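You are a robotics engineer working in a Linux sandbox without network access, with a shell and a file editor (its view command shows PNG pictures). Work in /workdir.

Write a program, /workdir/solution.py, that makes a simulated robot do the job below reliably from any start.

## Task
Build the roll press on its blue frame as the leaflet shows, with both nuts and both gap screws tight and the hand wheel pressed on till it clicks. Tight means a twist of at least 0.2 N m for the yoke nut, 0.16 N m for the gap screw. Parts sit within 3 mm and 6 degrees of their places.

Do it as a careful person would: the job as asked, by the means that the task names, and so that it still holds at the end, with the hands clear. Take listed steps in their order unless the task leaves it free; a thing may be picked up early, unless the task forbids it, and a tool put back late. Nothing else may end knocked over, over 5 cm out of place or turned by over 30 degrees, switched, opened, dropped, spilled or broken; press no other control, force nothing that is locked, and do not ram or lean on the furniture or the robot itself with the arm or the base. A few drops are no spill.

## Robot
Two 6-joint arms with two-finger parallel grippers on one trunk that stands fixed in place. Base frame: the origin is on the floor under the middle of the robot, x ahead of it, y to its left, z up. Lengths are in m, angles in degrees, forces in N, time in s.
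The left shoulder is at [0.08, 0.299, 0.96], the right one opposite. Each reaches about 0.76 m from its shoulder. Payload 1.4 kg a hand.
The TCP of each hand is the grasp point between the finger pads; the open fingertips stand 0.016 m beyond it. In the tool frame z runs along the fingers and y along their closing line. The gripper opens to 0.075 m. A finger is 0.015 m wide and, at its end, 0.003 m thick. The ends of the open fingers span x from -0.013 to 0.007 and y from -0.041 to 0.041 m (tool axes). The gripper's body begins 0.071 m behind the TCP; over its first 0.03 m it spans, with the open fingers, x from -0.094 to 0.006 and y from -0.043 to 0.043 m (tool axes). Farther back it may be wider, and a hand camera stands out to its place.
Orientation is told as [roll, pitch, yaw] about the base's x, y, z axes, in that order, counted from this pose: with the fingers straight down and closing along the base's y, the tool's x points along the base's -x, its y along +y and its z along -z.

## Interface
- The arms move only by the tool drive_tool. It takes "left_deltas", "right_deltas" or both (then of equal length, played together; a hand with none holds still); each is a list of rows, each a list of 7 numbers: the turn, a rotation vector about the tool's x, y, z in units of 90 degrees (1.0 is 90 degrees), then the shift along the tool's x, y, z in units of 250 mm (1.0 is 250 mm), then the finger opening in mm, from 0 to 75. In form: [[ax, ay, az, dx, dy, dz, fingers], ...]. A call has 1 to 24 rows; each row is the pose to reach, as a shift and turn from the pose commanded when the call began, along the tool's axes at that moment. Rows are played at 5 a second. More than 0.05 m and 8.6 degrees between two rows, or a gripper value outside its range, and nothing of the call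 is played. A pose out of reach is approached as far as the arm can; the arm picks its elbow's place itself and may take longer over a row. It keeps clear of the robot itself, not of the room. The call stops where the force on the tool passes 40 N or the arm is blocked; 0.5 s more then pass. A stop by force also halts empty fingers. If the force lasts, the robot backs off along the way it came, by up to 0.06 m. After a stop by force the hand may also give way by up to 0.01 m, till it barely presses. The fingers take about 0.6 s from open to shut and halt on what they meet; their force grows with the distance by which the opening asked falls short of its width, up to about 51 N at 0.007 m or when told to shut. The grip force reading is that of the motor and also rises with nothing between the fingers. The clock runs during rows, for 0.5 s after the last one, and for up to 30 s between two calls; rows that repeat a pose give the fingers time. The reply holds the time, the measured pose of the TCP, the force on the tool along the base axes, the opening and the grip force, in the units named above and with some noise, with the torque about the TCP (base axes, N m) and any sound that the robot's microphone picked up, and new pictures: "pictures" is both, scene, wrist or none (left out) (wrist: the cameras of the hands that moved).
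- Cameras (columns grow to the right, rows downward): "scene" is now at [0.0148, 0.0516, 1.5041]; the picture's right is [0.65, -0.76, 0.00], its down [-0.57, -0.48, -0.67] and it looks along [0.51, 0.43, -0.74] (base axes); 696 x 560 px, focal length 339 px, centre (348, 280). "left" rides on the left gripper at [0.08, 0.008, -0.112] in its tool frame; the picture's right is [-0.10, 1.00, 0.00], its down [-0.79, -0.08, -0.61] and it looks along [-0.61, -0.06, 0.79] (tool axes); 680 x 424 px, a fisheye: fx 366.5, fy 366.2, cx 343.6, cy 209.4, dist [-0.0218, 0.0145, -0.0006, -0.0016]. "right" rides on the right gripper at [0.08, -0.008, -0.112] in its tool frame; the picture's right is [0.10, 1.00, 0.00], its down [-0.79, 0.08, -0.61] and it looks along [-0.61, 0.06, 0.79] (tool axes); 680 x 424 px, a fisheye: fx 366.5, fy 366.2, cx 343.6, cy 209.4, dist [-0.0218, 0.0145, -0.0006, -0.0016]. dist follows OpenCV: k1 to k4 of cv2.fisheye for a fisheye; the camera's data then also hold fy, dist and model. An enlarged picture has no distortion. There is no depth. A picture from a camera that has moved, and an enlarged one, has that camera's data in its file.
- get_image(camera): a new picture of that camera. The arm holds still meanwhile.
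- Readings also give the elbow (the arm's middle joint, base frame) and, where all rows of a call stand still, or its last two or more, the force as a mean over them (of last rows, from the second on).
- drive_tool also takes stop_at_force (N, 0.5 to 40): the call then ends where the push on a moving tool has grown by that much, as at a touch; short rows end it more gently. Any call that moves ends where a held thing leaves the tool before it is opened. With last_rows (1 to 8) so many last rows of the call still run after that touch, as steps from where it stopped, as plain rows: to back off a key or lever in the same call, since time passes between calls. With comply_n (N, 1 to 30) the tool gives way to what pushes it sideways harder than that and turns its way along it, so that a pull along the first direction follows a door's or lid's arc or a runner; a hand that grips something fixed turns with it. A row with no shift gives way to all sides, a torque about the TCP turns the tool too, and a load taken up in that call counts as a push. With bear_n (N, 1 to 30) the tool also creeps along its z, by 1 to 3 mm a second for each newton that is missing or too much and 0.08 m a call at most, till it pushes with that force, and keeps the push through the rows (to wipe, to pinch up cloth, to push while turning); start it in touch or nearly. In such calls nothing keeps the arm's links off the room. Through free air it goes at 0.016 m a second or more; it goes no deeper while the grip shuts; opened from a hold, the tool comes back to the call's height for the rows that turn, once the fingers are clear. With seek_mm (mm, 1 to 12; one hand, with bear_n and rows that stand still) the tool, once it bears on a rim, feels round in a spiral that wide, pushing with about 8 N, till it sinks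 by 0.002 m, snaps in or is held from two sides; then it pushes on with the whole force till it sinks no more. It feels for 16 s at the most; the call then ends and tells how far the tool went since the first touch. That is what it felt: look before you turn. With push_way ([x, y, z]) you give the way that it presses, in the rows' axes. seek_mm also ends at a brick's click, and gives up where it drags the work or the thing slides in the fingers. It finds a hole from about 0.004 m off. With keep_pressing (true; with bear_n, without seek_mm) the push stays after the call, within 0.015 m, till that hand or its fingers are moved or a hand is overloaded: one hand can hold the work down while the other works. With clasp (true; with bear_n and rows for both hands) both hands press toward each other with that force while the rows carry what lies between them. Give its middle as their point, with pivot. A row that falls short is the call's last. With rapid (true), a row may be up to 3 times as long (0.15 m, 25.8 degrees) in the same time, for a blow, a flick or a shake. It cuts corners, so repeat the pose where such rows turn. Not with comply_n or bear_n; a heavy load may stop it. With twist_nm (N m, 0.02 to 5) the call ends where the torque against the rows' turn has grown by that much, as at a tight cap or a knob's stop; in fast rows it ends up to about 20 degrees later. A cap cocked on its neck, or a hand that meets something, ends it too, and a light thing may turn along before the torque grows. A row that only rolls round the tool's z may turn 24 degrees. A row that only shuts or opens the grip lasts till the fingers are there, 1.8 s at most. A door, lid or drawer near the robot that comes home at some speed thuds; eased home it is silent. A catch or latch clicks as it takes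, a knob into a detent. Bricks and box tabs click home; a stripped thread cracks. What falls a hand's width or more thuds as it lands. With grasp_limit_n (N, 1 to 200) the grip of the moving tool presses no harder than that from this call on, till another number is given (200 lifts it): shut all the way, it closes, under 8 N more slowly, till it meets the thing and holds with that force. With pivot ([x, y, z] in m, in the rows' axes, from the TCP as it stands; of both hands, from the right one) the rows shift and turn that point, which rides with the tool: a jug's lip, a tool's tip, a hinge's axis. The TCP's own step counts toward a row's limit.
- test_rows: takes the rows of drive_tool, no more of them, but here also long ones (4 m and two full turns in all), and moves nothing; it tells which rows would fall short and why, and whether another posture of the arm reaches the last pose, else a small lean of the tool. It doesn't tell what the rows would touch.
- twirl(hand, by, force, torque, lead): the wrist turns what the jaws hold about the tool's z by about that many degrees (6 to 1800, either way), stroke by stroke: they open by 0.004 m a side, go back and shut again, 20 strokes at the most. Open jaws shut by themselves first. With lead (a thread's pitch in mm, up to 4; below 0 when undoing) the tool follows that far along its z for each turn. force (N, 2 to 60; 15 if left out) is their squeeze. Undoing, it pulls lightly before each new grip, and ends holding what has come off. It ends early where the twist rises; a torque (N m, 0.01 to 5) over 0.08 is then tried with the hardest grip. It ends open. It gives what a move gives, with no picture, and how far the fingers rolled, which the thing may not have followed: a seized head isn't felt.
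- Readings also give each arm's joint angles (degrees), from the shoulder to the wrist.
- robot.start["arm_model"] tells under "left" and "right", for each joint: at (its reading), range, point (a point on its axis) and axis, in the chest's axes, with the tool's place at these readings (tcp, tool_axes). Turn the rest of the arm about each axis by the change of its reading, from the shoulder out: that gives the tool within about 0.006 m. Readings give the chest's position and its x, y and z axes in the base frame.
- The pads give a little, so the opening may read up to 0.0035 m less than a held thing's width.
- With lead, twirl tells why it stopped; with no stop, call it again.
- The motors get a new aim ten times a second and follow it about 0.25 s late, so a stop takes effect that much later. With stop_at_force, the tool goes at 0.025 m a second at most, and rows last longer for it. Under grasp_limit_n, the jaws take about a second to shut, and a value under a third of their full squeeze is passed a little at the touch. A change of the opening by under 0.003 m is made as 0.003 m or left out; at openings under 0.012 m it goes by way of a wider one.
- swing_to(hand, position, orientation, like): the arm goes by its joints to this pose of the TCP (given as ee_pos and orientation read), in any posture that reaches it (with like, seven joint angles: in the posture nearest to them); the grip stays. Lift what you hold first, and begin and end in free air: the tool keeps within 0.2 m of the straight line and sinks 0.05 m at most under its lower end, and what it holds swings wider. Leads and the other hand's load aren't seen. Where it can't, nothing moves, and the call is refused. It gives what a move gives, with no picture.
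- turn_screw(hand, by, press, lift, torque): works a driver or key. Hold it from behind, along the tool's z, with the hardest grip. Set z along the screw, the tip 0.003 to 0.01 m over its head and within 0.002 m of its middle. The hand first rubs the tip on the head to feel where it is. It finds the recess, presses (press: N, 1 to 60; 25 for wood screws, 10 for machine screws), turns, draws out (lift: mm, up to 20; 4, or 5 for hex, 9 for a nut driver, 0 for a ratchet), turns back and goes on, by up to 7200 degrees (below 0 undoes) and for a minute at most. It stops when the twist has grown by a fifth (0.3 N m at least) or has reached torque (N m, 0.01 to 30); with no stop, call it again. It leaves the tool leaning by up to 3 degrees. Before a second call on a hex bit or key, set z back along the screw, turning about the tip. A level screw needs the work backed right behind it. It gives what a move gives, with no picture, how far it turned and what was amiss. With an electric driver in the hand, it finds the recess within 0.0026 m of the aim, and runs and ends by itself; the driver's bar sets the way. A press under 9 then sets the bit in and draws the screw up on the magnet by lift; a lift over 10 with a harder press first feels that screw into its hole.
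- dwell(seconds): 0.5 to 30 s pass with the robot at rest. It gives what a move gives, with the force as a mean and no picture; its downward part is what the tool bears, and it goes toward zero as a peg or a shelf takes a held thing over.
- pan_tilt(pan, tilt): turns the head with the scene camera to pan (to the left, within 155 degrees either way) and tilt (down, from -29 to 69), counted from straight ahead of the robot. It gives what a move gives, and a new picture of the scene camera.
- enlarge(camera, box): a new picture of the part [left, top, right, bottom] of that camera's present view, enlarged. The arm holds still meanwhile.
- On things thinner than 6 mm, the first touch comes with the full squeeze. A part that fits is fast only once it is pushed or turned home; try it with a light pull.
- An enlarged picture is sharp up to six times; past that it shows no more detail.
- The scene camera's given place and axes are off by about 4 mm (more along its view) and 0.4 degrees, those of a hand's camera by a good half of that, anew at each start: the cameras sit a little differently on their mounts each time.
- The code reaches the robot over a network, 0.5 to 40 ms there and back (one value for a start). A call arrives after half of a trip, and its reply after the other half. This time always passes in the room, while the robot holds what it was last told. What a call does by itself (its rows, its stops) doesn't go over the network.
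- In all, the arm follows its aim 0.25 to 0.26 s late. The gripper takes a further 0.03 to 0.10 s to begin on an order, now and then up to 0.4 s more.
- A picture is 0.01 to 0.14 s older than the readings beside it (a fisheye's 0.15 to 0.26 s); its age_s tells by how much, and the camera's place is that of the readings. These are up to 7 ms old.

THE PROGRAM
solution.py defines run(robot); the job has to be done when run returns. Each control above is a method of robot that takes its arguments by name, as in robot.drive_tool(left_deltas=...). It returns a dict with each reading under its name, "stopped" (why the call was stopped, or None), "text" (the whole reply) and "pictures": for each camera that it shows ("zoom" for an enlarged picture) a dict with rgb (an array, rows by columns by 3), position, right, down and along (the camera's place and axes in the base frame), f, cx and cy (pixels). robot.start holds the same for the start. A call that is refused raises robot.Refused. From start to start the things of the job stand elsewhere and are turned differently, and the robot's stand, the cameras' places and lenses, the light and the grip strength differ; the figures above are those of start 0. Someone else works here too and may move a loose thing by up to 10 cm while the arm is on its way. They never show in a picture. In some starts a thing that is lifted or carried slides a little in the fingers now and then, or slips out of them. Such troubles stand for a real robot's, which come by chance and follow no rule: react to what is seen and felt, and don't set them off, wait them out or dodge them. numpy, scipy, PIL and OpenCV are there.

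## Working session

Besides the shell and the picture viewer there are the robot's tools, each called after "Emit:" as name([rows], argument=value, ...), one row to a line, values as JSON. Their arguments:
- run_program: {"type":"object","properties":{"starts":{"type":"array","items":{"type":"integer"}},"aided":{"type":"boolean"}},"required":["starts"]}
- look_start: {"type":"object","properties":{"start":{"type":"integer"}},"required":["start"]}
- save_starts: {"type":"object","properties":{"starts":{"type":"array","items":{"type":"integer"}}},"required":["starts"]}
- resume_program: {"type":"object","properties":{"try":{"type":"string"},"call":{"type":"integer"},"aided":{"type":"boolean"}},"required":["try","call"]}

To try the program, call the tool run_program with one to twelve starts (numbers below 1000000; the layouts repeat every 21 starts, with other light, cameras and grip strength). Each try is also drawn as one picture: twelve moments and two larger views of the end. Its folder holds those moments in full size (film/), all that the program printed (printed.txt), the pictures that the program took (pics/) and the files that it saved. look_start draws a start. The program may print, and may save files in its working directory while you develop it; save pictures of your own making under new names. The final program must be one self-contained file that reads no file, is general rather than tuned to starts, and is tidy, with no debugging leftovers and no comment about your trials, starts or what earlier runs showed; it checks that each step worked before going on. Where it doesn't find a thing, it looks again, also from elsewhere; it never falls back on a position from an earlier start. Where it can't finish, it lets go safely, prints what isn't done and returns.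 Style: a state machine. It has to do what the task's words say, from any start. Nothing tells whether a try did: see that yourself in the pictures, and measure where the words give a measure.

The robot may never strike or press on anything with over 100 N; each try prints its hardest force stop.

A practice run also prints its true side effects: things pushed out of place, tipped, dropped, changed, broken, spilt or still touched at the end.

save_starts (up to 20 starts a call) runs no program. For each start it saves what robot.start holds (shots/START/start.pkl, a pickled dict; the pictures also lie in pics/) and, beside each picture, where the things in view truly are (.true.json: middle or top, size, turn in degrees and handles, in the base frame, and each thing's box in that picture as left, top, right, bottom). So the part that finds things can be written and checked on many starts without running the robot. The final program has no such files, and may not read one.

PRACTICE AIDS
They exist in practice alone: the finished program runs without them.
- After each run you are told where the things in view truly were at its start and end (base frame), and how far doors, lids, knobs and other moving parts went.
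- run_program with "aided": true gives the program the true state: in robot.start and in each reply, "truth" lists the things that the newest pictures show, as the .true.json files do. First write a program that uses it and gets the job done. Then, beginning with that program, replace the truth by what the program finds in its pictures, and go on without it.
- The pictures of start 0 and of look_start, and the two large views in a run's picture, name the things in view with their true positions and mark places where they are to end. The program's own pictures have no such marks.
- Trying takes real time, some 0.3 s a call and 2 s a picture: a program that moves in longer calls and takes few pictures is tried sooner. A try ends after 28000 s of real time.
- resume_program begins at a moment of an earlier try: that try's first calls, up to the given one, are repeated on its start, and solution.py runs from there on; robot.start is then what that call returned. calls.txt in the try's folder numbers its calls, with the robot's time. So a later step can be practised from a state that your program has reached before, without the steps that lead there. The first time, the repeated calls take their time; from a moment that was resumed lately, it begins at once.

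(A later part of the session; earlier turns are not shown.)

```bash
cd /workdir && sed -n 340,680p src/j_job.py
```

```text
            return False
        for margin, doubt, guesses in ((4 * MM, spread(2, (0.7, 2, 0.7)), []), (15 * MM, spread((6, 2, 6), (2, 15, 2)), nods)):
            view = arm.look(np.vstack([apply(shifted(T, margin * e), kind.shape.cloud) for e in (EZ, -EZ, EY, -EY, EX, -EX)]), 70)
            info = np.linalg.inv(carried_over(grip, np.linalg.inv(doubt)) + np.outer(kind.spin, kind.spin) * (8 * DEG) ** 2)
            fit = search_pose(kind.shape, arm.held(), info, view, self.blockers(arm), margin + MM, kind.guesses + guesses)
            note("held", round(fit.share, 2), fit.count, pose_step(arm.held(), fit.T) / UNITS)  # DEV
            if fit.share >= self.least_share(kind):
                arm.load.seen = inv(view.T) @ fit.T
                return True
        return False

    def revise(self):
        """Make sure that the part can be put in as it now lies in the fingers."""
        seat = self.move.seat
        slide = pose_step(seat.T @ self.move.give, self.tool_for(0))
        if norm(slide[:3]) > 5 * MM or norm(slide[3:]) > 6 * DEG:
            move = revised_move(self.move, self.bench)
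            note("revised", slide / UNITS, move and move.release / MM)  # DEV
            if move is None:
                raise Trouble(f"the {seat.name} has slid in the fingers")
            self.move = move

    def carry(self):
        arm, seat = self.move.arm, self.move.seat
        self.travel(arm, self.tool_for(seat.approach))
        if seat not in self.seats:
            return self.lay_down
        self.sight_frame(10 * MM)
        if not self.sight_held():
            raise Trouble(f"the {seat.name} is not seen in the fingers")
        self.revise()
        narrow = seat.approach > seat.entry + 25 * MM and seat.kind is TABLE
        weights = tolerance((1.2 if narrow else 1.5) * MM, 8 * MM, 2 * DEG, seat.way, seat.T[:3, :3] @ seat.kind.spin[3:])
        arm.settle(self.tool_for(seat.approach), seat.tip(seat.approach), weights, 6 if narrow else 3)
        return self.insert

    def put_back(self):
        """Take a part that cannot be put in as it is held back to the bench."""
        arm = self.move.arm
        if self.over_seat(arm):
            arm.go(shifted(arm.tool(), min(0, self.rise() - self.move.seat.approach) * self.move.seat.way), free=False)
        self.move = best_set_down(self.move, self.bench)
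        return self.carry

    def lay_down(self):
        move = self.move
        arm, seat = move.arm, move.seat
        self.sight_held()
        arm.go(self.tool_for(8 * MM))
        arm.settle(self.tool_for(6 * MM), seat.tip(6 * MM), tolerance(3 * MM, 2 * MM, 2 * DEG, EZ), 3)
        self.advance(-2 * MM, 1.5)
        T = arm.held()
        arm.unload()
        arm.grip(move.grip.wide)
        self.bench.add(Part(seat.kind, shifted(seat.T, (apply(T, seat.kind.shape.middle) - apply(seat.T, seat.kind.shape.middle)) * (1, 1, 0)),
                            move.part.stand if seat.T is move.part.T else None))
        arm.go(shifted(arm.tool(), seat.approach * EZ))
        return self.choose

    # ---- putting it in

    def lead(self):
        """The joints' step that advances the held part by a metre, and where that takes the part. As few joints as
        possible share in it: friction then holds the others where they are."""
        arm, way = self.move.arm, self.move.seat.way
        J = arm.slopes(arm.angles(), arm.held()[:3, 3])[:3]
        joints = [1] if way[2] < 0 else [0] if abs(unit(J[:, 0]) @ way) > 0.9 else [0, 3]
        step = np.linalg.lstsq(J[:, joints], way, rcond=None)[0] @ JOINT[joints]
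        step /= way @ J @ step
        return step, J @ step

    def advance(self, rise, push=None):
        """Move the held part in or out, up to this rise; with a push, it may meet something."""
        arm, way = self.move.arm, self.move.seat.way
        options = {} if push is None else dict(push=pushing(push * way), free=False)
        arm.follow([arm.angles() + (self.rise() - rise) * self.lead()[0]], **options)

    def align(self, shift):
        """Creep to where an advance leads the part into its guides, until a picture confirms the place."""
        arm, seat = self.move.arm, self.move.seat
        lever = {YOKE: 70, LOWER_ROLL: 40, UPPER_ROLL: 40, WHEEL: 27}.get(seat.kind, 20)
        for _ in range(4):
            if self.rise() < seat.entry + 2 * MM:
                self.advance(seat.entry + STANDOFF)
            arm.anchor()
            self.sight_frame()
            line = self.lead()[1]
            start = shift - STANDOFF * line
            T, point = shifted(self.tool_for(seat.entry), start), seat.tip(seat.entry) + start
            weights = tolerance(0.7 * MM, 4 * MM, 0.7 / lever, unit(line), seat.T[:3, :3] @ seat.kind.spin[3:])
            if norm(weights @ arm.miss(T, point)) < 1:
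                return
            miss = arm.settle(T, point, weights, 6)
        if miss > 5:
            raise Trouble(f"the {seat.name} cannot be lined up")

    def depth(self):
        """How far the held part is in its guides, allowing for the bending of the arm under its push."""
        arm, seat = self.move.arm, self.move.seat
        push = max(0.0, -(arm.force + arm.weight * EZ) @ seat.way)
        return seat.entry - self.rise() - push * (seat.way @ arm.slopes(arm.angles())[:3]) ** 2 @ (2 / RIGIDITY)

    def dive(self):
        """Lead the part into its guides; tells whether it went in."""
        seat = self.move.seat
        if seat.kind in (NUT, SCREW, TABLE, WHEEL):
            self.advance(seat.entry - 7 * MM, 2.5)
            self.sight_press(self.move.arm, seat, self.move.arm.held(), 3 * MM)
            note("dive", offset(self), (seat.entry - self.rise()) / MM, self.move.arm.force)  # DEV
            room = seat.entry - self.move.release - 1.6 * MM
            return seat.entry - self.rise() > (1.3 * MM if seat.kind in THREADED else np.clip(room, 1.2 * MM, 3 * MM))
        for push in (0, 2.5, 5):
            self.advance(seat.entry - 7 * MM, push)
            note("dive", offset(self), self.depth() / MM, self.move.arm.force)  # DEV
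            if self.depth() > min(4 * MM, max(2.5 * MM, seat.entry - self.move.release)):
                return True
        return False

    def insert(self):
        arm, seat = self.move.arm, self.move.seat
        arm.go(self.tool_for(seat.entry + STANDOFF + 2 * MM))
        far = unit(np.cross(seat.way, arm.tool()[:3, 1]))
        for tries, (along, aside) in enumerate(FEELERS):
            if tries % 3 == 1:
                self.advance(seat.entry + STANDOFF)
                if not self.sight_held() and tries > 1:
                    arm.go(self.tool_for(seat.approach))
                    self.sight_held()
                    self.revise()
                    arm.go(self.tool_for(seat.entry + STANDOFF + 2 * MM))
                self.revise()
            self.align(along * far + aside * np.cross(far, seat.way))
            if self.dive():
                return self.start_thread if seat.kind in THREADED else self.press_on if seat.kind is WHEEL else self.lower
        raise Trouble(f"the {seat.name} does not go in")

    def lower(self):
        move = self.move
        if self.rise() > move.release + 1.5 * MM:
            move.arm.go(self.tool_for(move.release - 1 * MM), stride=6 * MM, free=False)
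        note("lowered", offset(self), move.release / MM, move.arm.force)  # DEV
        return self.release

    def press_on(self):
        """Slide the wheel along its shaft, then push harder and harder until it clicks."""
        arm, seat = self.move.arm, self.move.seat
        arm.heard = ""
        for push in (3, 8, 20, 26, 32, 37):
            force = push * seat.way
            route = np.vstack([arm.angles(), arm.line(self.tool_for(max(0.0, self.rise() - 12 * MM)), 5 * MM)])
            aims = arm.leading(route, np.r_[force, np.cross((arm.held() - arm.tool())[:3, 3], force)])[2]
            arm.send(aims + aims[-1:] * 3)
            note("push", push, offset(self), arm.force, arm.width / MM)  # DEV
            if "snap" in arm.heard or "click" in arm.heard:
                arm.send([arm.resting(arm.angles())] * 3)
                return self.release
        raise Trouble("the hand wheel does not click")

    def release(self):
        move = self.move
        arm, seat = move.arm, move.seat
        T = self.tool_for(seat.approach)
        arm.unload()
        arm.grip(move.grip.loose)
        if seat.kind is TABLE:
            arm.go(shifted(arm.tool(), 14 * MM * EZ), free=False)
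            arm.grip(40 * MM)
        arm.go(T)
        return self.complete if seat.kind is WHEEL else self.inspect

    def looks_at_seat(self):
        """Pictures of the seat, each with what hides things in it and the share of an outline that counts as seen:
        from where the hand is, from the head, then from other sides."""
        arm, seat = self.busy or self.move.arm, self.move.seat
        middle = apply(seat.T, seat.kind.shape.middle)
        yield self.sight_press(arm, seat, seat.T, 3 * MM), self.blockers(arm), 0.3
        self.park()
        yield self.close_up(around(middle, 0.1, (-0.03, 0.05))), self.blockers(), 0.6
        for turn in (25, -25):
            T = vantage(arm, middle, self.bench.solids(), turn, 5, 0.3)
            if T is not None:
                self.travel(arm, T)
                yield self.sight_press(arm, seat, seat.T, 10 * MM), self.blockers(arm), 0.3

    def inspect(self):
        """See that the part is in its seat. One that is stuck on its way there is taken anew."""
        seat, rises, self.height = self.move.seat, [], None
        for view, blockers, least in self.looks_at_seat():
            fit = view and fit_in_guides(view, seat, blockers)
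            if fit and fit.share > least:
                rises.append(seat.rise(fit.T))
                if seat.kind in THREADED:
                    self.height = rises[-1]
                    return self.reach_knob
                if rises[-1] < 2.5 * MM and seat.kind is not WHEEL:
                    return self.complete
        self.troubles.append(f"the {seat.name} is not in its place")
        if not rises:
            return self.survey
        self.bench.parts.append(Part(seat.kind, seat.at(np.median(rises))))
        return self.choose

    def complete(self):
        seat = self.seats.pop(0)
        self.bench.press.append((seat.kind.shape, seat.T))
        self.move = self.winding = self.height = None
        self.troubles, self.failed = [], []
        return self.choose

    # ---- turning nuts and screws

    def start_thread(self):
        """The first stroke, made with the grip that brought the part."""
        move = self.move
        arm, seat, route = move.arm, move.seat, [move.arm.angles()] * 2
        for turn in np.arange(5, 101, 5) * DEG:
            T = turned(arm.tool(), seat.T[:3, 3], -turn * EZ)
            q, room = arm.solve(T)
            cramped = room < 8 * DEG or gap(hand_shape(arm.hand, move.grip.wide), T, self.bench.solids()) < 3 * MM
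            if room < 0 or turn > FIRST_STROKE and cramped:
                break
            route.append(q)
        note("first stroke", 5 * len(route) - 10)  # DEV
        self.height = self.rise()
        arm.unload()
        arm.follow(paced(arm, route, STROKE_TURN, STROKE_PACE), pushing(3 * seat.way), False)
        arm.grip(move.grip.wide)
        arm.go(shifted(arm.tool(), 25 * MM * EZ))
        return self.reach_knob

    def sight_knob(self):
        """Measure how far the nut or screw has still to go, from where the line of sight to it meets its axis."""
        arm, seat = self.winding.arm, self.winding.seat
        kind, T = seat.kind, seat.at(self.height)
        self.sight_press(arm, seat, T, 4 * MM)
        view = arm.look(around(T[:3, 3], 0.02, (-0.005, kind.shape.high[2] + 0.005)), 70)
        fit = search_pose(kind.shape, T, spread((0.7, 0.7, 2), (0.3, 0.3, 10)), view, self.blockers(arm), 3 * MM, kind.spins)
        knob = apply(fit.T, kind.shape.high * EZ)
        sight = knob - view.T[:3, 3]
        if fit.share > 0.3:
            self.height = max(0.0, seat.rise(shifted(fit.T, sight * ((T[:3, 3] - knob)[:2] @ sight[:2]) / (sight[:2] @ sight[:2]))))
        note("knob", round(fit.share, 2), pose_step(seat.T, fit.T) / UNITS, self.height / MM)  # DEV

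    def reach_knob(self):
        seat = self.seats[0]
        w = self.winding = self.winding or best_winding(self.arms, seat, self.bench.solids())
        note("winding", w.arm.hand, w.grip.T[:3, 2], w.grip.pad / MM, w.low / DEG, w.high / DEG)  # DEV
        w.arm.opening = w.grip.wide
        self.bench.press.append((seat.kind.shape, seat.at(self.height)))
        try:
            self.travel(w.arm, w.tool(w.high, self.height + 25 * MM))
        finally:
            self.bench.press.pop()
        self.sight_knob()
        w.arm.go(w.tool(w.high, self.height))
        return self.wind

    def twist(self):
        """The torque with which the hand turns the part."""
        arm = self.winding.arm
        return (arm.torque + np.cross((arm.tool() - self.winding.seat.T)[:3, 3], arm.force))[2]

    def close_in(self, bearing, within):
        """Bring the open fingers round the middle of the knob."""
        w = self.winding
        T = w.tool(bearing, self.height)
        w.arm.anchor()
        if w.arm.settle(T, apply(T, w.grip.pad), tolerance(within, within, 4 * DEG, EZ), 6) > 2:
            raise Trouble(f"the fingers do not get round the {w.seat.name}")

    def stroke(self):
        """Forth with a light grip, which slides once the part is down, and back with open fingers.
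        Tells whether the part held against it."""
        w = self.winding
        arm, light = w.arm, w.grip.width - 4.5 * MM
        self.close_in(w.high, 2.5 * MM)
        arm.follow(w.arc(w.low, self.height), free=False, opening=light)
        empty, firm = arm.width < light + 1.2 * MM, arm.stopped or self.twist() > FREE_TWIST
        note("stroke", (inv(w.tool(w.low, self.height)) @ arm.tool())[:3, 3] / MM, arm.force, round(self.twist(), 2), arm.width / MM)  # DEV
        if arm.stopped or empty:
            arm.grip(w.grip.wide)
            arm.anchor()
            if self.height > NEARLY_DOWN or not firm:
                raise Trouble(f"the fingers lose the {w.seat.name}")
        self.height = max(0.0, self.height - PITCH * (w.high - w.low) / (2 * np.pi))
        arm.follow(w.arc(w.high, self.height), opening=w.grip.wide)
        return firm

    def wind(self):
        """Some strokes, then a look at how far the part has come."""
        w, before = self.winding, self.height
        strokes = int(np.clip((before + 1 * MM) / PITCH * 2 * np.pi / (w.high - w.low), 2, 6))
        firm = any(self.stroke() and self.height < NEARLY_DOWN for _ in range(strokes))
        self.sight_knob()
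        stalled = before - self.height < 0.2 * MM
        if self.height < NEARLY_DOWN and (firm or stalled):
            return self.tighten
        if stalled:
            raise Trouble(f"the {w.seat.name} does not go down")
        if before - self.height > 1 * MM:
            self.troubles = self.troubles[:-1]
        return self.wind

    def tighten(self):
        """Small steps with the hardest grip, until it slides or the twist is well past the one asked for."""
        w = self.winding
        arm, seat = w.arm, w.seat
        bearing = min(w.high, (w.low + w.high) / 2 + 20 * DEG)
        arm.follow(w.arc(bearing, self.height))
        self.close_in(bearing, 1.5 * MM)
        arm.grip(0)
        route = np.array([arm.solve(turned(arm.tool(), seat.T[:3, 3], -turn * DEG * EZ))[0] for turn in np.arange(0, 36, 2)])
        twists = [0.0, 0.0]
        for aim in arm.leading(route)[2]:
            arm.send([aim] * 2)
            twists.append(self.twist() - DRAG)
            if arm.stopped or min(twists[-2:]) > 2 * TIGHT[seat.kind] or len(twists) > 7 and max(twists) < FREE_TWIST:
                break
        note("twists", np.array(twists))  # DEV
        arm.send([arm.resting(arm.angles())] * 2)
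        arm.grip(w.grip.wide)
        self.sight_knob()
        arm.go(shifted(arm.tool(), 25 * MM * EZ))
        if sorted(twists)[-2] < TIGHT[seat.kind] + 0.03:
            raise Trouble(f"the {seat.name} is not tight")
        if self.height > NEARLY_DOWN:
            raise Trouble(f"the {seat.name} binds before it is down")
        return self.complete


def run(robot):
    if develop(robot):  # DEV
        return  # DEV
    job = Job(robot)
    job.run(job.begin)
```

```bash
cd /workdir && cat src/h_plan.py
```

```text
# ---------------------------------------------------------------- what goes where

class Seat:
    """A place for a part. Counted back along `way`: from where it comes straight on, where it meets its guides,
    and how far short it may be let go. Where it comes on, it leans by so much to spare the arm some reach."""

    def __init__(self, kind, name, T, approach, entry=0.0, drop=0.0, way=-EZ, lean=0.0):
        self.kind, self.name, self.T, self.way = kind, name, T, way
        self.approach, self.entry, self.drop, self.lean = approach * MM, entry * MM, drop * MM, lean * DEG

    def at(self, rise):
        lean = self.lean * ramp(rise, self.entry + 7 * MM, self.approach)
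        return shifted(turned(self.T, apply(self.T, self.kind.shape.middle), -lean * EY), -rise * self.way)

    def rise(self, T):
        """How far short of the seat the part is at T."""
        return float((apply(self.T, self.kind.shape.middle) - apply(T, self.kind.shape.middle)) @ self.way)

    def tip(self, rise):
        """The point of the part that must find the guides."""
        T, shape = self.at(rise), self.kind.shape
        lead = 0 if self.kind in ROLLS else ((shape.cloud - shape.middle) @ (self.way @ T[:3, :3])).max()
        return apply(T, shape.middle) + lead * self.way


def press_seats():
    """The seats in the order of the leaflet."""
    lower, upper = SILL_TOP + HALF_HIGH, SILL_TOP + HALF_HIGH + DOUBLE_HIGH
    yoke_top, over = POST_TOP + YOKE_HIGH, turned(np.eye(4), HALF.shape.middle, np.pi * EY)

    def seat(kind, name, x, y, z, clear, guides, drop=0, turn=np.eye(4), lean=0):
        return Seat(kind, name, pose(np.array([x, y, z]) * MM) @ turn, clear - z, guides - z, drop, -EZ, lean)

    def pair(kind, name, x, z, guides, drop=0, turn=np.eye(4)):
        return [seat(kind, f"{side} {name}", -s * x, s * STAND_Y, z, STUD_TOP + 8, guides, drop, turn) for side, s in SIDE.items()]

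    return [*pair(HALF, "lower half bearing", 0, SILL_TOP, POST_TOP, 45),
            seat(LOWER_ROLL, "lower roll", 0, 0, lower, STUD_TOP + 16, lower + 7),
            *pair(DOUBLE, "double bearing", 0, lower, POST_TOP, 28),
            seat(UPPER_ROLL, "upper roll", 0, 0, upper, STUD_TOP + 16, upper + 7),
            *pair(HALF, "upper half bearing", 0, upper, POST_TOP, 13, over),
            seat(YOKE, "yoke", 0, 0, POST_TOP, STUD_TOP + 20, STUD_TOP, 5),
            *pair(NUT, "yoke nut", STUD_X, yoke_top, STUD_TOP),
            *pair(SCREW, "gap screw", 0, upper + HALF_HIGH, yoke_top),
            seat(TABLE, "rear feed table", BLOCK_X, 0, BLOCK_TOP, 85, PEG_TOP, 7.5, lean=2),
            seat(TABLE, "front feed table", -BLOCK_X, 0, BLOCK_TOP, 55, PEG_TOP, 5),
            Seat(WHEEL, "hand wheel", pose(np.array([0, -HUB_SEAT - HUB_END, upper]) * MM), SHAFT_END - HUB_SEAT + 10,
                 SHAFT_END - HUB_SEAT, 0, EY)]


class Bench:
    """What stands where: the press as far as it is built, the loose parts, their stands, the leaflet, the robot's chest."""

    def __init__(self, base, leaflet):
        self.base, self.fixtures = base, [(LEAFLET, leaflet), (CHEST, base)]
        self.press, self.parts, self.stands = [(FRAME, np.eye(4))], [], []
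        self.top = list(FRAME.cloud[:4, :2])  # points that are known to lie on the bench

    def add(self, part):
        self.parts.append(part)
        self.top.append(part.middle()[:2])
        place = footing(part.T)
        if part.stand and all(norm((place - T)[:3, 3]) > 15 * MM for _, T in self.stands):
            self.stands.append((part.stand, place))

    def solids(self, without=None):
        return self.press + self.stands + [(p.kind.shape, p.T) for p in self.parts if p is not without] + self.fixtures

    def free_spots(self, size, without, count=6):
        """Places with room for a part of this size, well apart, the roomiest first."""
        hull = cv2.convexHull(np.float32(self.top))
        grid = np.stack(np.meshgrid(*[np.arange(*span, 0.015) for span in BENCH_AREA.T]), -1).reshape(-1, 2)
        grid = grid[[cv2.pointPolygonTest(hull, tuple(p), True) > 0.01 for p in grid]]
        taken = np.vstack([apply(T, shape.skin)[:, :2] for shape, T in self.solids(without)])
        room = np.where((np.abs(grid) < FRAME.high[:2]).all(1), 0, cKDTree(taken).query(grid)[0])
        spots = []
        for i in np.argsort(0.15 * grid[:, 0] - np.minimum(room, size + 0.05)):
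            if room[i] > min(size, 0.035) + 0.01 and all(norm(grid[i] - spot[:2]) > 0.07 for spot in spots):
                spots.append(np.r_[grid[i], 0])
        return spots[:count]


# ---------------------------------------------------------------- choosing arms and grips

FIRST_STROKE = 60 * DEG  # the least turn that the hand which brings a nut or screw must give it
STROKE_TURN, STROKE_PACE = 8 * DEG, np.array([5, 4, 5, 9, 9, 9]) * DEG  # of the tool and of the joints, in a row


def posture_cost(arm, tools, steps):
    """For many tool poses: the cost of standing in each, and after each of the steps; inf where out of reach."""
    room = np.min([arm.solve(step @ tools)[1] for step in steps], 0)
    tilt = np.arctan2(-tools[..., 2, 0], -tools[..., 2, 2]) / DEG
    cost = 2 * (1 - ramp(room, 0, 15 * DEG)) ** 2 + 2 * tools[..., 2, 1] ** 2
    return np.where(room < 0, np.inf, cost + 1.5 * (np.maximum(tilt - 20, 0) / 35) ** 2 + np.maximum(10 - tilt, 0) / 60)


def crowding(least, limit):
    """The cost of passing so near to something."""
    return np.inf if least < limit else 3 * max(0, 1 - least / (6 * MM)) ** 2


def hover_over(kind):
    """How far the hand rises from a grip until the part, or the fingers, are clear."""
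    return {SCREW: 40, WHEEL: 55, YOKE: 30}.get(kind, 38) * MM


class Station:
    """A pose in which a part is taken or left. Its costs for each arm, grip and turn of the part count the arm's
    posture at first; what the hand may run into is added where a plan asks for it."""

    def __init__(self, arms, kind, T, steps, solids, holds):
        self.arms, self.kind, self.T, self.solids, self.holds = arms, kind, T, solids, holds
        self.costs, self.checked = np.full((len(arms),) + holds.shape[:2], np.inf, np.float32), {}
        tools = T @ holds
        fit = (tools[..., 2, 2] < -0.2) & (np.abs(tools[..., 2, 1]) < 0.65)
        fit[fit] = lowest(hand_shape("left", 0), tools[fit]) > -0.5 * MM
        for costs, arm in zip(self.costs, arms):
            costs[fit] = posture_cost(arm, tools[fit], steps)

    def check(self, a, g, grip):
        """The full cost of the cheapest turn for an arm and a grip, the hold, and the rise at which to let go."""
        t = int(self.costs[a, g].argmin())
        if (a, g, t) not in self.checked:
            cost, self.checked[a, g, t] = self.hindrance(self.arms[a].hand, grip, self.holds[g, t])
            self.costs[a, g, t] += cost
        return self.costs[a, g, t], self.holds[g, t], self.checked[a, g, t]

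    def best(self, grip):
        """The same for the truly cheapest turn, where there is just one arm and one grip."""
        while (0, 0, self.costs[0, 0].argmin()) not in self.checked:
            self.check(0, 0, grip)
        return self.check(0, 0, grip)


class Spot(Station):
    """A station on the bench."""

    def __init__(self, arms, kind, T, solids, holds, vacant=False):
        super().__init__(arms, kind, T, [np.eye(4), pose(hover_over(kind) * EZ)], solids, holds)
        self.vacant = vacant

    def hindrance(self, hand, grip, hold):
        if self.vacant and gap(self.kind.shape, self.T, self.solids, 10 * MM) < 10 * MM:
            self.costs[:] = np.inf
        shape, T = hand_shape(hand, grip.wide), self.T @ hold
        least = lowest(shape, T) + 2 * MM
        for rise in (0, 12, 25, 40):
            if least >= 1.5 * MM:
                least = min(least, gap(shape, shifted(T, rise * MM * EZ), self.solids + [(self.kind.shape, self.T)]))
        return crowding(least, 1.5 * MM), 0.0


class Berth(Station):
    """A station in the press. A threaded part must also be turned there."""

    def __init__(self, arms, seat, solids, holds):
        self.seat = seat
        self.turns = [turned(np.eye(4), seat.T[:3, 3], -a * FIRST_STROKE * EZ) for a in (0.5, 1) if seat.kind in THREADED]
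        steps = [seat.at(rise) @ inv(seat.T) for rise in (seat.drop / 2, seat.approach / 2, seat.approach)] + self.turns
        super().__init__(arms, seat.kind, seat.T, steps, solids, holds)

    def hindrance(self, hand, grip, hold):
        seat, shape = self.seat, hand_shape(hand, grip.loose)
        limit, passing = (-0.5 * MM, hand_shape(hand, grip.width)) if seat.kind is TABLE else (1.5 * MM, shape)
        least, best = 6 * MM, (np.inf, 0.0)
        rises = np.arange(seat.drop, seat.approach, 12 * MM)[1:]
        for T in [turn @ seat.T for turn in self.turns] + [seat.at(rise) for rise in [seat.drop, *rises, seat.approach]]:
            if least >= limit:
                least = min(least, gap(passing, T @ hold, self.solids))
        for rise in np.linspace(seat.drop, 0, 1 + min(12, int(seat.drop / MM))):
            if crowding(least, limit) < best[0]:
                least = min(least, gap(shape, seat.at(rise) @ hold, self.solids))
                best = min(best, (crowding(least, limit) + 2 * rise / max(seat.drop, MM), rise))
        return best


class Move:
    """An arm takes a part with a grip and brings it to a seat. `take` and `give` are the tool's poses in the part's axes."""

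    def __init__(self, arm, grip, part, take, seat, give, release):
        self.arm, self.grip, self.part, self.take = arm, grip, part, take
        self.seat, self.give, self.release = seat, give, release


def spare_seat(kind, T):
    return Seat(kind, "spare spot", T, hover_over(kind) / MM)


def spare_spots(arms, kind, bench, without, holds):
    """All the ways to lay a part down on a free place of the bench."""
    solids = bench.solids(without)
    return [Spot(arms, kind, pose(at, rot(yaw * EZ)) @ rest.T, solids, holds, True)
            for at in bench.free_spots(kind.shape.size, without) for rest in kind.rests if rest.stand is None
            for yaw in np.arange(0, rest.period - 1e-6, 15 * DEG)]


def cheapest_path(costs, sources, fees, regrip, legs):
    """From a table of costs by station and by grip, with the goal in its last row: the total, and the legs as
    (station, grip, station), from one of the first `sources` stations. `regrip` is the cost of each further leg."""
    stages = costs[sources:-1]
    ahead, values = [costs[-1] + fees], []
    for _ in range(legs - 1):
        values.append((stages + ahead[-1]).min(1))
        ahead.append((stages + values[-1][:, None]).min(0) + fees + regrip)
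    totals = costs[:sources] + np.array(ahead)[:, None]
    left, here, grip = np.unravel_index(totals.argmin(), totals.shape)
    path = []
    for leg in range(left - 1, -1, -1):
        stage = (stages[:, grip] + values[leg]).argmin()
        path.append((here, grip, sources + stage))
        here, grip = sources + stage, (stages[stage] + ahead[leg]).argmin()
    return totals.min(), path + [(here, grip, len(costs) - 1)]


def best_move(arms, parts, seat, bench, failed):
    """The first move on the cheapest way for one of the parts to the seat, or None. A part that no grip takes
    straight there is laid down on the way. Arms and grips that are listed as failed cost more."""
    kind, count, regrip = seat.kind, len(seat.kind.grips), 4 + 0.7 * seat.kind.weight
    fees = np.float32([grip.cost + 1.5 * failed.count((arm, grip)) for arm in arms for grip in kind.grips])
    stations = [Spot(arms, kind, part.T, bench.solids(part), kind.holds) for part in parts]
    goal = Berth(arms, seat, bench.solids(parts[0] if len(parts) == 1 else None), kind.holds)
    goal.costs[:, [grip.cost == MAKESHIFT for grip in kind.grips]] = np.inf
    bound, best = 60.0, None
    for legs in (1, 4):
        if legs > 1 and bound > regrip + 4:
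            stations += spare_spots(arms, kind, bench, parts[0] if len(parts) == 1 else None, kind.holds)
        row = stations + [goal]
        costs = np.array([station.costs.min(-1).ravel() for station in row])
        for _ in range(1500):
            hope, path = cheapest_path(costs, len(parts), fees, regrip, legs if len(stations) > len(parts) else 1)
            if hope > bound - 0.3 * len(path):
                break
            ends = [[row[i].check(*divmod(k, count), kind.grips[k % count]) for i in (start, end)] for start, k, end in path]
            total = sum(take[0] + give[0] + fees[k] + regrip for (take, give), (_, k, _) in zip(ends, path)) - regrip
            if total < bound:
                (start, k, end), (take, give) = path[0], ends[0]
                target = seat if row[end] is goal else spare_seat(kind, row[end].T)
                bound, best = total, Move(arms[k // count], kind.grips[k % count], parts[start], take[1], target, *give[1:])
                best.note = round(float(total), 1), [(arms[k // count].hand[0], int(k % count)) for _, k, _ in path], _  # DEV
            for i in {i for start, _, end in path for i in (start, end)}:
                costs[i] = row[i].costs.min(-1).ravel()
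    return best


def present_holds(arm):
    return np.array([[turn @ arm.hold() for turn in arm.load.kind.turns]])


def revised_move(move, bench):
    """The move as it must be made with the part as it now lies in the hand; None if it cannot be made so."""
    cost, give, release = Berth([move.arm], move.seat, bench.solids(), present_holds(move.arm)).best(move.grip)
    return Move(move.arm, move.grip, move.part, move.take, move.seat, give, release) if cost < np.inf else None


def best_set_down(move, bench):
    """A move that lays the part, as the arm now holds it, on a free place of the bench, or else back where it was."""
    arm, kind = move.arm, move.part.kind
    spots = spare_spots([arm], kind, bench, None, present_holds(arm))
    for _ in range(200 * bool(spots)):
        spot = min(spots, key=lambda s: s.costs.min() + 3 * (1 - s.T[2, :3] @ move.part.T[2, :3]))
        hope = spot.costs.min()
        cost, give, _ = spot.best(move.grip)
        if cost < hope + 0.3:
            return Move(arm, move.grip, move.part, move.take, spare_seat(kind, spot.T), give, 0.0)
    return Move(arm, move.grip, move.part, move.take, spare_seat(kind, move.part.T), move.take, 0.0)


class Winding:
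    """How an arm turns a threaded part: with this grip, in strokes from the bearing `high` to `low`.
    A stroke is as long as one call allows, and keeps the elbow well bent."""

    def __init__(self, arm, seat, grip, solids):
        self.arm, self.seat, self.grip = arm, seat, grip
        shape, bearings = hand_shape(arm.hand, grip.wide), np.arange(-160, 161, 5) * DEG
        poses = np.array([self.tool(bearing, 0) for bearing in bearings])
        q, room = arm.solve(poses)
        free = (np.minimum(room, arm.solve(shifted(poses, seat.approach * EZ))[1]) > 8 * DEG) & (q[:, 2] > 50 * DEG)
        free[free] = [gap(shape, T, solids) > 2.5 * MM for T in poses[free]]
        rows = np.maximum((np.abs(np.diff(q, axis=0)) / STROKE_PACE).max(1), 5 * DEG / STROKE_TURN)
        along = np.r_[0, np.cumsum(np.where(free[1:] & free[:-1], rows, 99))]
        ends = np.searchsorted(along, along + 17, "right") - 1
        first = np.argmax(bearings[ends] - bearings - 1e-3 * (along[ends] - along))
        self.low, self.high = bearings[first], bearings[ends[first]]

    def tool(self, bearing, rise):
        return self.seat.at(rise) @ pose(R=rot(bearing * EZ)) @ self.grip.T

    def arc(self, last, rise):
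        """The joint angles from the present bearing to another, one set a row."""
        across = (inv(self.seat.T) @ self.arm.tool())[:3, 1]
        bearings = np.linspace(np.arctan2(-across[0], across[1]), last, 40)
        route = self.arm.solve(np.array([self.tool(bearing, rise) for bearing in bearings]))[0]
        return paced(self.arm, route, STROKE_TURN, STROKE_PACE)


def best_winding(arms, seat, solids):
    """The arm and grip with the longest stroke; deep and upright grips are liked better."""
    usual = seat.kind.grips[0]
    grips = [Grip(apply(usual.T, usual.pad) / MM, 0, tilt, usual.width / MM, cost + 25 * (tilt / 70) ** 4, (0, depth))
             for tilt in (0, 20, 40, 50, 60, 70) for depth, cost in ((4, 0), (7, 6), (10, 22))]
    choices = [Winding(arm, seat, grip, solids) for grip in grips for arm in arms]
    return max(choices, key=lambda w: w.high - w.low - w.grip.cost * DEG)


# ---------------------------------------------------------------- routes

def ascent(arm, q, bodies, height):
    """The joint angles on the way up from q until everything in the hand is above `height`."""
    route = [q]
    while len(route) < 30 and min(lowest(shape, arm.tool(route[-1]) @ place) for shape, place in bodies) < height:
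        q, room = arm.solve(shifted(arm.tool(route[-1]), 10 * MM * EZ))
        route.append(q if room > 3 * DEG else route[-1] - 1 * DEG * JOINT[1])
    return route


def paced(arm, route, turn=6.5 * DEG, joints=6.5 * DEG):
    """The route in even steps, one a row, with a gentle start and end."""
    poses = [arm.tool(q) for q in route]
    steps = np.array([pose_step(a, b) for a, b in zip(poses, poses[1:])]).reshape(-1, 2, 3)
    lengths = np.c_[np.linalg.norm(steps, axis=2) / (32 * MM, turn), np.abs(np.diff(route, axis=0)) / joints]
    along = np.r_[0, np.cumsum(lengths.max(1) + 1e-6)]
    pace = np.ones(int(along[-1] + 2.3))
    pace[[0, -1]] = 0.35
    marks = np.cumsum(pace) / pace.sum() * along[-1]
    return np.array([np.interp(marks, along, joint) for joint in np.transpose(route)]).T


def way_back(arm, distance):
    """The route by which the arm came, backward, up to where the tool was so far from here."""
    route = [arm.angles()]
    for q in arm.trail[::-1]:
        route.append(q)
        if norm((arm.tool(q) - arm.tool())[:3, 3]) > distance:
            break
    return paced(arm, route)


def passage(arm, goal, solids, berth):
    """The lowest route to the joint angles `goal` that keeps the hand and its load so far from the solids."""
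    def room(q):
        T = arm.tool(q)
        return min(min(gap(shape, T @ place, solids, berth + 5 * MM), lowest(shape, T @ place)) for shape, place in bodies)

    bodies = [(hand_shape(arm.hand, max(arm.opening, arm.width)), np.eye(4))]
    if arm.load:
        bodies.append((arm.load.kind.shape, inv(arm.hold())))
    start = arm.angles()
    near = norm((arm.tool(goal) - arm.tool())[:2, 3]) < 50 * MM
    routes = []
    for height in np.array([0] * near + [80, 110, 140, 170, 200, 240]) * MM:
        up, down = ascent(arm, start, bodies, height), ascent(arm, goal, bodies, height)
        across = np.linspace(up[-1], down[-1], 3 + int(np.abs(up[-1] - down[-1]).max() / (2 * DEG)))
        route = up + list(across[1:-1]) + down[::-1]
        least = min(room(q) for q in across)
        routes.append((least, route))
        if least >= (min(room(start), room(goal)) - 1 * MM if height == 0 else berth):
            return paced(arm, route)
    return paced(arm, max(routes, key=lambda r: r[0])[1])


def vantage(arm, target, solids, turn, least_tilt, distance):
    """A tool pose from which the hand camera looks straight at the target, turned so far from the arm's own
    direction; None if the arm reaches none."""
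    toward = target - apply(arm.base, shoulder(arm.hand))
    for tilt in np.arange(least_tilt, 61, 5) * DEG:
        R = tool_axes(tilt, np.arctan2(toward[1], toward[0]) + turn * DEG)
        T = pose(target - R @ (arm.mount[:3, 3] + distance * arm.mount[:3, 2]), R)
        shape = hand_shape(arm.hand, 75 * MM)
        if arm.solve(T)[1] > 10 * DEG and min(lowest(shape, T), gap(shape, T, solids, 40 * MM)) >= 40 * MM:
            return T
    return None
```

```bash
cd /workdir && export OMP_NUM_THREADS=1 && cat w/t50.py && ls runs | tail -15 && cat w/build.py
```

```text
import pickle,numpy as np,sys
np.set_printoptions(precision=1,suppress=True,linewidth=170)
L=pickle.load(open(f'/workdir/runs/{sys.argv[1]}/log.pkl','rb'))
a,b=int(sys.argv[2]),int(sys.argv[3]); D=np.degrees
for e in L:
    if a<=e['n']<=b and e['tag']=='follow':
        r=e['route']; print(e['n'],e['hand'][0],len(r),'J3',round(D(e['q'][2])),'want',D(r[-1]-r[0]),'got',D(e['angles']-r[0]),'F',e['wrench'][:3].round(0))
041_start206
042_start206
043_start212
043_start213
043_start214
043_start215
043_start216
043_start217
043_start219
043_start220
043_start221
043_start227
043_start231
043_start239
044_start213
"""build.py [final] | [key=value ...] [x=file]"""
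import glob,sys,re
src='\n\n'.join(open(f).read().rstrip('\n')+'\n' for f in sorted(glob.glob('/workdir/src/*.py')))
if sys.argv[1:2]==['final']:
    src=''.join(l for l in src.splitlines(True) if not l.rstrip().endswith('# DEV'))
else:
    src+='\n\n'+open('/workdir/w/devlib.py').read()
    for a in sys.argv[1:]:
        k,v=a.split('=',1)
        if k=='x': src+='\n'+open(v).read()
        elif k=='resume':
            run,n=v.split(':'); f=sorted(glob.glob(f'/workdir/runs/{run}*/c{int(n):04d}_*.ck'),key=__import__('os').path.getmtime)[-1]; src+=f'\nRESUME={f!r}\n'; print(f)
        elif k=='state': src+=f'\nRESUME_STATE={v!r}\n'
        elif k=='stop': src+=f'\nSTOP=lambda job,name: name=="choose" and job.seats and job.seats[0].name=={v!r}\n'
open('/workdir/solution.py','w').write(src)
compile(src,'solution.py','exec')
```

```bash
cd /workdir && cat src/e_arm.py && cat w/devlib.py 2>/dev/null | head -120; ls w | head -200 | tr '\n' ' '
```

```text
# ---------------------------------------------------------------- arm geometry

SIDE = {"left": 1, "right": -1}
JOINT_RANGE = np.array([[-148, 173], [-88, 118], [2, 175], [-88, 88], [2, 178], [-118, 118]]) * DEG
UPPER_ARM, FOREARM, FOREARM_BEND = 0.264, float(np.hypot(0.245, 0.06)), float(np.arctan2(0.06, 0.245))
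TOOL_LEVEL = np.array([[0, 0, 1.0], [0, 1, 0], [-1, 0, 0]])
TOOL_DOWN = np.diag([-1.0, 1, -1])


def shoulder(hand):
    return np.array([0.06, 0.3 * SIDE[hand], 0.96])


def links(hand, q):
    """The frames of the six joints and of the tool, and the joints' axes."""
    s = SIDE[hand]
    chain = [(shoulder(hand), -s * EZ, q[0]), ((0.02, 0, 0), EY, q[1]), ((0, 0, 0.264), EY, q[2] - np.pi / 2),
             ((0.245, 0, 0.06), EY, q[3]), ((0.074, 0, 0), s * EZ, q[4] - np.pi / 2), ((0, 0, 0), -s * EX, q[5])]
    T, frames, axes = np.eye(4), [], []
    for p, axis, angle in chain:
        T = T @ pose(p, rot(axis * angle))
        frames.append(T)
        axes.append(T[:3, :3] @ axis)
    return frames + [T @ pose((0.1663, 0, -0.044), TOOL_LEVEL)], np.array(axes)


def forward(hand, q):
    return links(hand, q)[0][-1]


def jacobian(hand, q):
    frames, axes = links(hand, q)
    arms = frames[-1][:3, 3] - np.array([f[:3, 3] for f in frames[:-1]])
    return np.hstack([np.cross(axes, arms), axes]).T


def inverse(hand, T):
    """The joint angles for a tool pose or for many, and the distance from shoulder to wrist that each takes."""
    s = SIDE[hand]
    x, y, z = np.moveaxis(T[..., :3, :] @ (-0.044, 0, -0.1663, 1) - shoulder(hand), -1, 0)
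    swing = np.arctan2(y, x)
    M = np.moveaxis(T[..., :3, :3] @ TOOL_LEVEL.T, (-2, -1), (0, 1))
    ahead, aside = M[0] * np.cos(swing) + M[1] * np.sin(swing), M[1] * np.cos(swing) - M[0] * np.sin(swing)
    pitch = np.arctan2(-M[2, 0], ahead[0])
    u, v = np.hypot(x, y) - 0.02 - 0.074 * np.cos(pitch), z + 0.074 * np.sin(pitch)
    span = np.hypot(u, v)
    inner = np.arccos(np.clip((UPPER_ARM ** 2 + FOREARM ** 2 - span ** 2) / (2 * UPPER_ARM * FOREARM), -1, 1))
    lift = np.arctan2(u, v) - np.arccos(np.clip((UPPER_ARM ** 2 + span ** 2 - FOREARM ** 2) / (2 * UPPER_ARM * span), -1, 1))
    elbow = np.pi - inner + FOREARM_BEND
    q = [-s * swing, lift, elbow, pitch - lift - elbow + np.pi / 2,
         np.pi / 2 + s * np.arcsin(np.clip(aside[0], -1, 1)), -s * np.arctan2(-aside[2], aside[1])]
    return np.stack(q, -1), span


def tool_axes(tilt, bearing):
    """Fingers leaning by `tilt` from straight down toward the direction `bearing`, closing level."""
    return rot(bearing * EZ) @ rot(-tilt * EY) @ TOOL_DOWN


def read_pose(reply, hand):
    R = Rotation.from_euler("xyz", reply[hand + "_orientation"], degrees=True).as_matrix()
    return pose(reply[hand + "_ee_pos"], R @ TOOL_DOWN)


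def told_orientation(T):
    return Rotation.from_matrix(T[:3, :3] @ TOOL_DOWN).as_euler("xyz", degrees=True).tolist()


def read_joints(reply, hand):
    """The motor angles, sharpened by the finer readings of the tool's and the elbow's place."""
    told = np.delete(reply[hand + "_joint angles"], 2) * DEG
    T, q = read_pose(reply, hand), told.copy()
    for _ in range(2):
        frames, axes = links(hand, q)
        elbow = np.zeros((3, 6))
        for j in range(2):
            elbow[:, j] = np.cross(axes[j], frames[2][:3, 3] - frames[j][:3, 3])
        J = jacobian(hand, q)
        A = np.vstack([J[:3] / (0.07 * MM), J[3:] / (0.04 * DEG), elbow / (0.4 * MM), np.eye(6) / (0.04 * DEG)])
        b = np.r_[(T[:3, 3] - frames[-1][:3, 3]) / (0.07 * MM), rotvec(T[:3, :3] @ frames[-1][:3, :3].T) / (0.04 * DEG),
                  (reply[hand + "_elbow"] - frames[2][:3, 3]) / (0.4 * MM), (told - q) / (0.04 * DEG)]
        q = q + np.linalg.lstsq(A, b, rcond=None)[0]
    return q
# ---------------------------------------------------------------- development only
import glob, io, os, pickle, time, traceback
UNITS = np.array([MM] * 3 + [DEG] * 3)
np.set_printoptions(precision=2, suppress=True, linewidth=200)
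DEV = dict(n=0, pic=0, log=[], t=0.0, robot=None, stop=None)
def note(*a):
    with open("notes.txt", "a") as f:
        print(f"[{DEV['n']} {DEV['t']:.0f}s]", *[round(float(x), 3) if isinstance(x, (float, np.floating)) else x for x in a], file=f)
def trace(tag, arm, **k):
    DEV["log"].append(dict(tag=tag, n=DEV["n"], hand=arm.hand, q=arm.q.copy(), angles=arm.angles(), state=arm.state.copy(), wrench=np.r_[arm.force, arm.torque], weight=arm.weight, width=arm.width, **k))
    if tag == "settled": note("  settled", k["tries"], round(k["size"], 2), k["miss"] / UNITS)
    if tag == "locate": note("  locate", round(k["share"], 2), k["step"] / UNITS, "chi", round(k["chi"], 1))
def replay(shape, T, info, view, blockers, search, fit):
    if DEV.get("kept") == (DEV["n"], id(shape)): return
    DEV["kept"] = (DEV["n"], id(shape))
    name = [k.name for k in KINDS if k.shape is shape] + ["frame" if shape in (FRAME, YOKED) else "other"]
    v = view.at(view.T); v.rgb = cv2.imencode(".jpg", view.rgb, [cv2.IMWRITE_JPEG_QUALITY, 96, cv2.IMWRITE_JPEG_SAMPLING_FACTOR, cv2.IMWRITE_JPEG_SAMPLING_FACTOR_444])[1]; v.cache = {}
    with open(f"k{DEV['n']:04d}_{name[0].replace(' ', '')}.pkl", "wb") as f: Saver(f).dump((shape, T, info, v, blockers, search, fit))
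def _names():
    d = {id(v): ("g", k) for k, v in globals().items() if isinstance(v, (type, Shape)) and getattr(v, "__module__", __name__) == __name__}
    for i, k in enumerate(KINDS):
        d[id(k)] = ("K", i); d[id(k.shape)] = ("S", i)
        d.update({id(g): ("G", (i, j)) for j, g in enumerate(k.grips)})
    d[id(DEV["robot"])] = ("r", 0); d.pop(id(None), None)
    return d
class Old: pass
VERBOSE = False
OLD_KINDS = {"lower half": HALF, "upper half": HALF, "double": DOUBLE, "lower roll": LOWER_ROLL, "upper roll": UPPER_ROLL, "yoke": YOKE, "nut": NUT, "screw": SCREW, "table": TABLE, "wheel": WHEEL}
OLD_SHAPES = {k: v.shape for k, v in OLD_KINDS.items()}
OLD_STANDS = {"lower roll": RACK, "upper roll": RACK, "screw": SCREW_BLOCK, "wheel": CRADLE}
def converted(job):
    """An old checkpoint at a choose state, in the new classes."""
    if job.bench is not None and not hasattr(job.bench, "fixtures"): job.bench.fixtures = [(LEAFLET, pose((0.22, 0, 0))), (CHEST, job.bench.base)]
    fresh = {s.name: s for s in press_seats()}
    for s in job.seats:
        if s.name in fresh: s.__dict__.update(fresh[s.name].__dict__)
    if not job.seats or not isinstance(job.seats[0].kind, str): return job
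    seats = press_seats(); done = len(seats) - len(job.seats)
    bench = Bench(job.bench.base); bench.stands = job.bench.stands
    bench.top += [T[:2, 3] for _, T in bench.stands] + [np.array([-0.2, -0.1]), np.array([-0.2, 0.1])] * (done > 0)
    bench.press += [(s.kind.shape, s.T) for s in seats[:done]]
    for p in job.bench.parts:
        over = turned(np.eye(4), HALF.shape.middle, np.pi * EY) if p.kind == "upper half" else np.eye(4)
        bench.add(Part(OLD_KINDS[p.kind], p.T @ over, OLD_STANDS.get(p.kind)))
    job.bench, job.seats, job.hands = bench, seats[done:], job.arms
    job.height = job.winding = None
    for a in job.arms: a.load = None
    return job
class Saver(pickle.Pickler):
    def persistent_id(s, o):
        if not hasattr(s, "names"): s.names = _names()
        if isinstance(o, dict) and "pictures" in o and "text" in o: return ("v", {k: v for k, v in o.items() if k != "pictures"})
        if isinstance(o, Shape) and hasattr(o, "key"): return ("h", o.key)
        return s.names.get(id(o))
class Loader(pickle.Unpickler):
    def persistent_load(s, p):
        return {"g": lambda k: globals().get(k, Old), "s": OLD_SHAPES.get, "t": OLD_STANDS.get, "K": lambda i: KINDS[i], "S": lambda i: KINDS[i].shape, "G": lambda k: KINDS[k[0]].grips[k[1]], "r": lambda k: DEV["robot"], "v": lambda k: k, "h": lambda k: gripper_shape(*k)}[p[0]](p[1])
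_gripper_shape = gripper_shape
def gripper_shape(*k):
    s = _gripper_shape(*k); s.key = k; return s
class Counting:
    def __init__(s, robot): s.r = robot; s.start = robot.start; s.Refused = robot.Refused
    def __getattr__(s, name):
        def call(**k):
            r = getattr(s.r, name)(**k); DEV["n"] += 1; DEV["t"] = r.get("t", DEV["t"])
            for cam, p in r.get("pictures", {}).items():
                if name in ("enlarge", "get_image"): DEV["last"] = (DEV["n"], cam)
            if r.get("stopped"): note("STOPPED", name, r["stopped"])
            if r.get("heard"): note("HEARD", r["heard"])
            for line in r["text"].splitlines():
                if "short" in line.lower(): note("SHORT", line[:160])
            return r
        return call
def checkpoint(job, state):
    name = state.__name__
    note("==", name, job.seats[0].name if job.seats else "")
    if job.wide is not None: job.wide.cache = {}
    wide = job.wide.rgb if job.wide is not None else None
    if job.wide is not None: job.wide.rgb = None
    for a in job.arms + job.hands: a.lens.rgb = None
    with open(f"c{DEV['n']:04d}_{name}.ck", "wb") as f: Saver(f).dump((job, name, DEV["n"]))
    if job.wide is not None: job.wide.rgb = wide
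    pickle.dump(DEV["log"], open("log.pkl", "wb"))
    if STOP and STOP(job, name): raise SystemExit
def develop(robot):
    DEV["robot"] = Counting(robot)
    try:
        if RESUME and robot.start["t"] > 0:
            job, name, DEV["n"] = Loader(open(RESUME, "rb")).load()
            job = converted(job)
            fresh = Job(type("R", (), dict(start=pickle.load(open("/workdir/shots/1/start.pkl", "rb")))))
            for k, v in fresh.__dict__.items(): job.__dict__.setdefault(k, v)
            for a in job.arms:
                for k, v in fresh.hands[0].__dict__.items(): a.__dict__.setdefault(k, np.copy(v) if isinstance(v, np.ndarray) else v)
            if EXPERIMENT: EXPERIMENT(job)
            else: job.run(getattr(job, RESUME_STATE or name))
        else:
            job = Job(DEV["robot"]); job.run(job.begin)
    except SystemExit: pass
    except Exception:
        note(traceback.format_exc()); print(traceback.format_exc()[-600:])
    pickle.dump(DEV["log"], open("log.pkl", "wb"))
    return True
RESUME = RESUME_STATE = STOP = EXPERIMENT = None
def snap(job, arm=None, at=None, r=0.05, tag=""):
    """Save close pictures of a spot from the scene camera and the hand camera."""
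    at = job.move.seat.at(job.move.seat.entry)[:3, 3] if at is None else np.asarray(at, float)
    job.wide.rgb = np.zeros((560, 696, 3), np.uint8) if job.wide.rgb is None else job.wide.rgb
    v = enlarged(job.robot, job.wide, around(at, r, (-r, r)))
    if v is not None: cv2.imwrite(f"s{DEV['n']:04d}_scene{tag}.jpg", v.rgb[:, :, ::-1])
    if arm is not None:
        v = arm.look(around(at, 0.6 * r, (-0.6 * r, 0.6 * r)), 70); cv2.imwrite(f"s{DEV['n']:04d}_hand{tag}.jpg", v.rgb[::-1, ::-1, ::-1])
def brief(r):
    return " | ".join(l for l in r["text"].splitlines() if not l.startswith(("left_", "right_", "t:", "chest", "head ")))[:500]

def offset(job):
    T, seat = job.move.arm.held(), job.move.seat
    return pose_step(seat.T, T @ inv(seat.kind.own_turn(seat.T[:3, :3].T @ T[:3, :3]))) / UNITS
def keep_views(views):
    out = []
ba.py build.py cal.pkl dev.py devlib.py devlib_v1.py e70.py e71.py e72.py e73.py ed.py fl.py frame_d.pkl frames.pkl j_job_old.py k.py k0.py kin.py leaf.png leaf_full.png lib0.py m1.png m2.png m3.png mont.py mr.py n.sh o1.txt o2.txt obs12.pkl obs9.pkl ortho.py p1.py p2.py p3.py pm.py prof show.py snaps.py stitch.py t1.py t10.py t11.py t12.py t2.py t20.py t21.py t22.py t23.py t24.py t25.py t26.py t27.py t28.py t29.py t3.py t30.py t31.py t32.py t33.py t34.py t4.py t40.py t41.py t42.py t43.py t44.py t45.py t5.py t50.py t51.py t52.py t53.py t54.py t55.py t6.py t60.py t61.py t62.py t63.py t64.py t7.py t70.py t71.py t72.py t73.py t74.py t75.py t76.py t77.py t78.py t79.py t8.py t80.py t9.py truth.pkl v.py x12.py x13.py x20.py x21.py x22.py x23.py x30.py x31.py x32.py x33.py x34.py x41.py x42.py x50.py x51.py x52.py x53.py x60.py xlib.py 
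```

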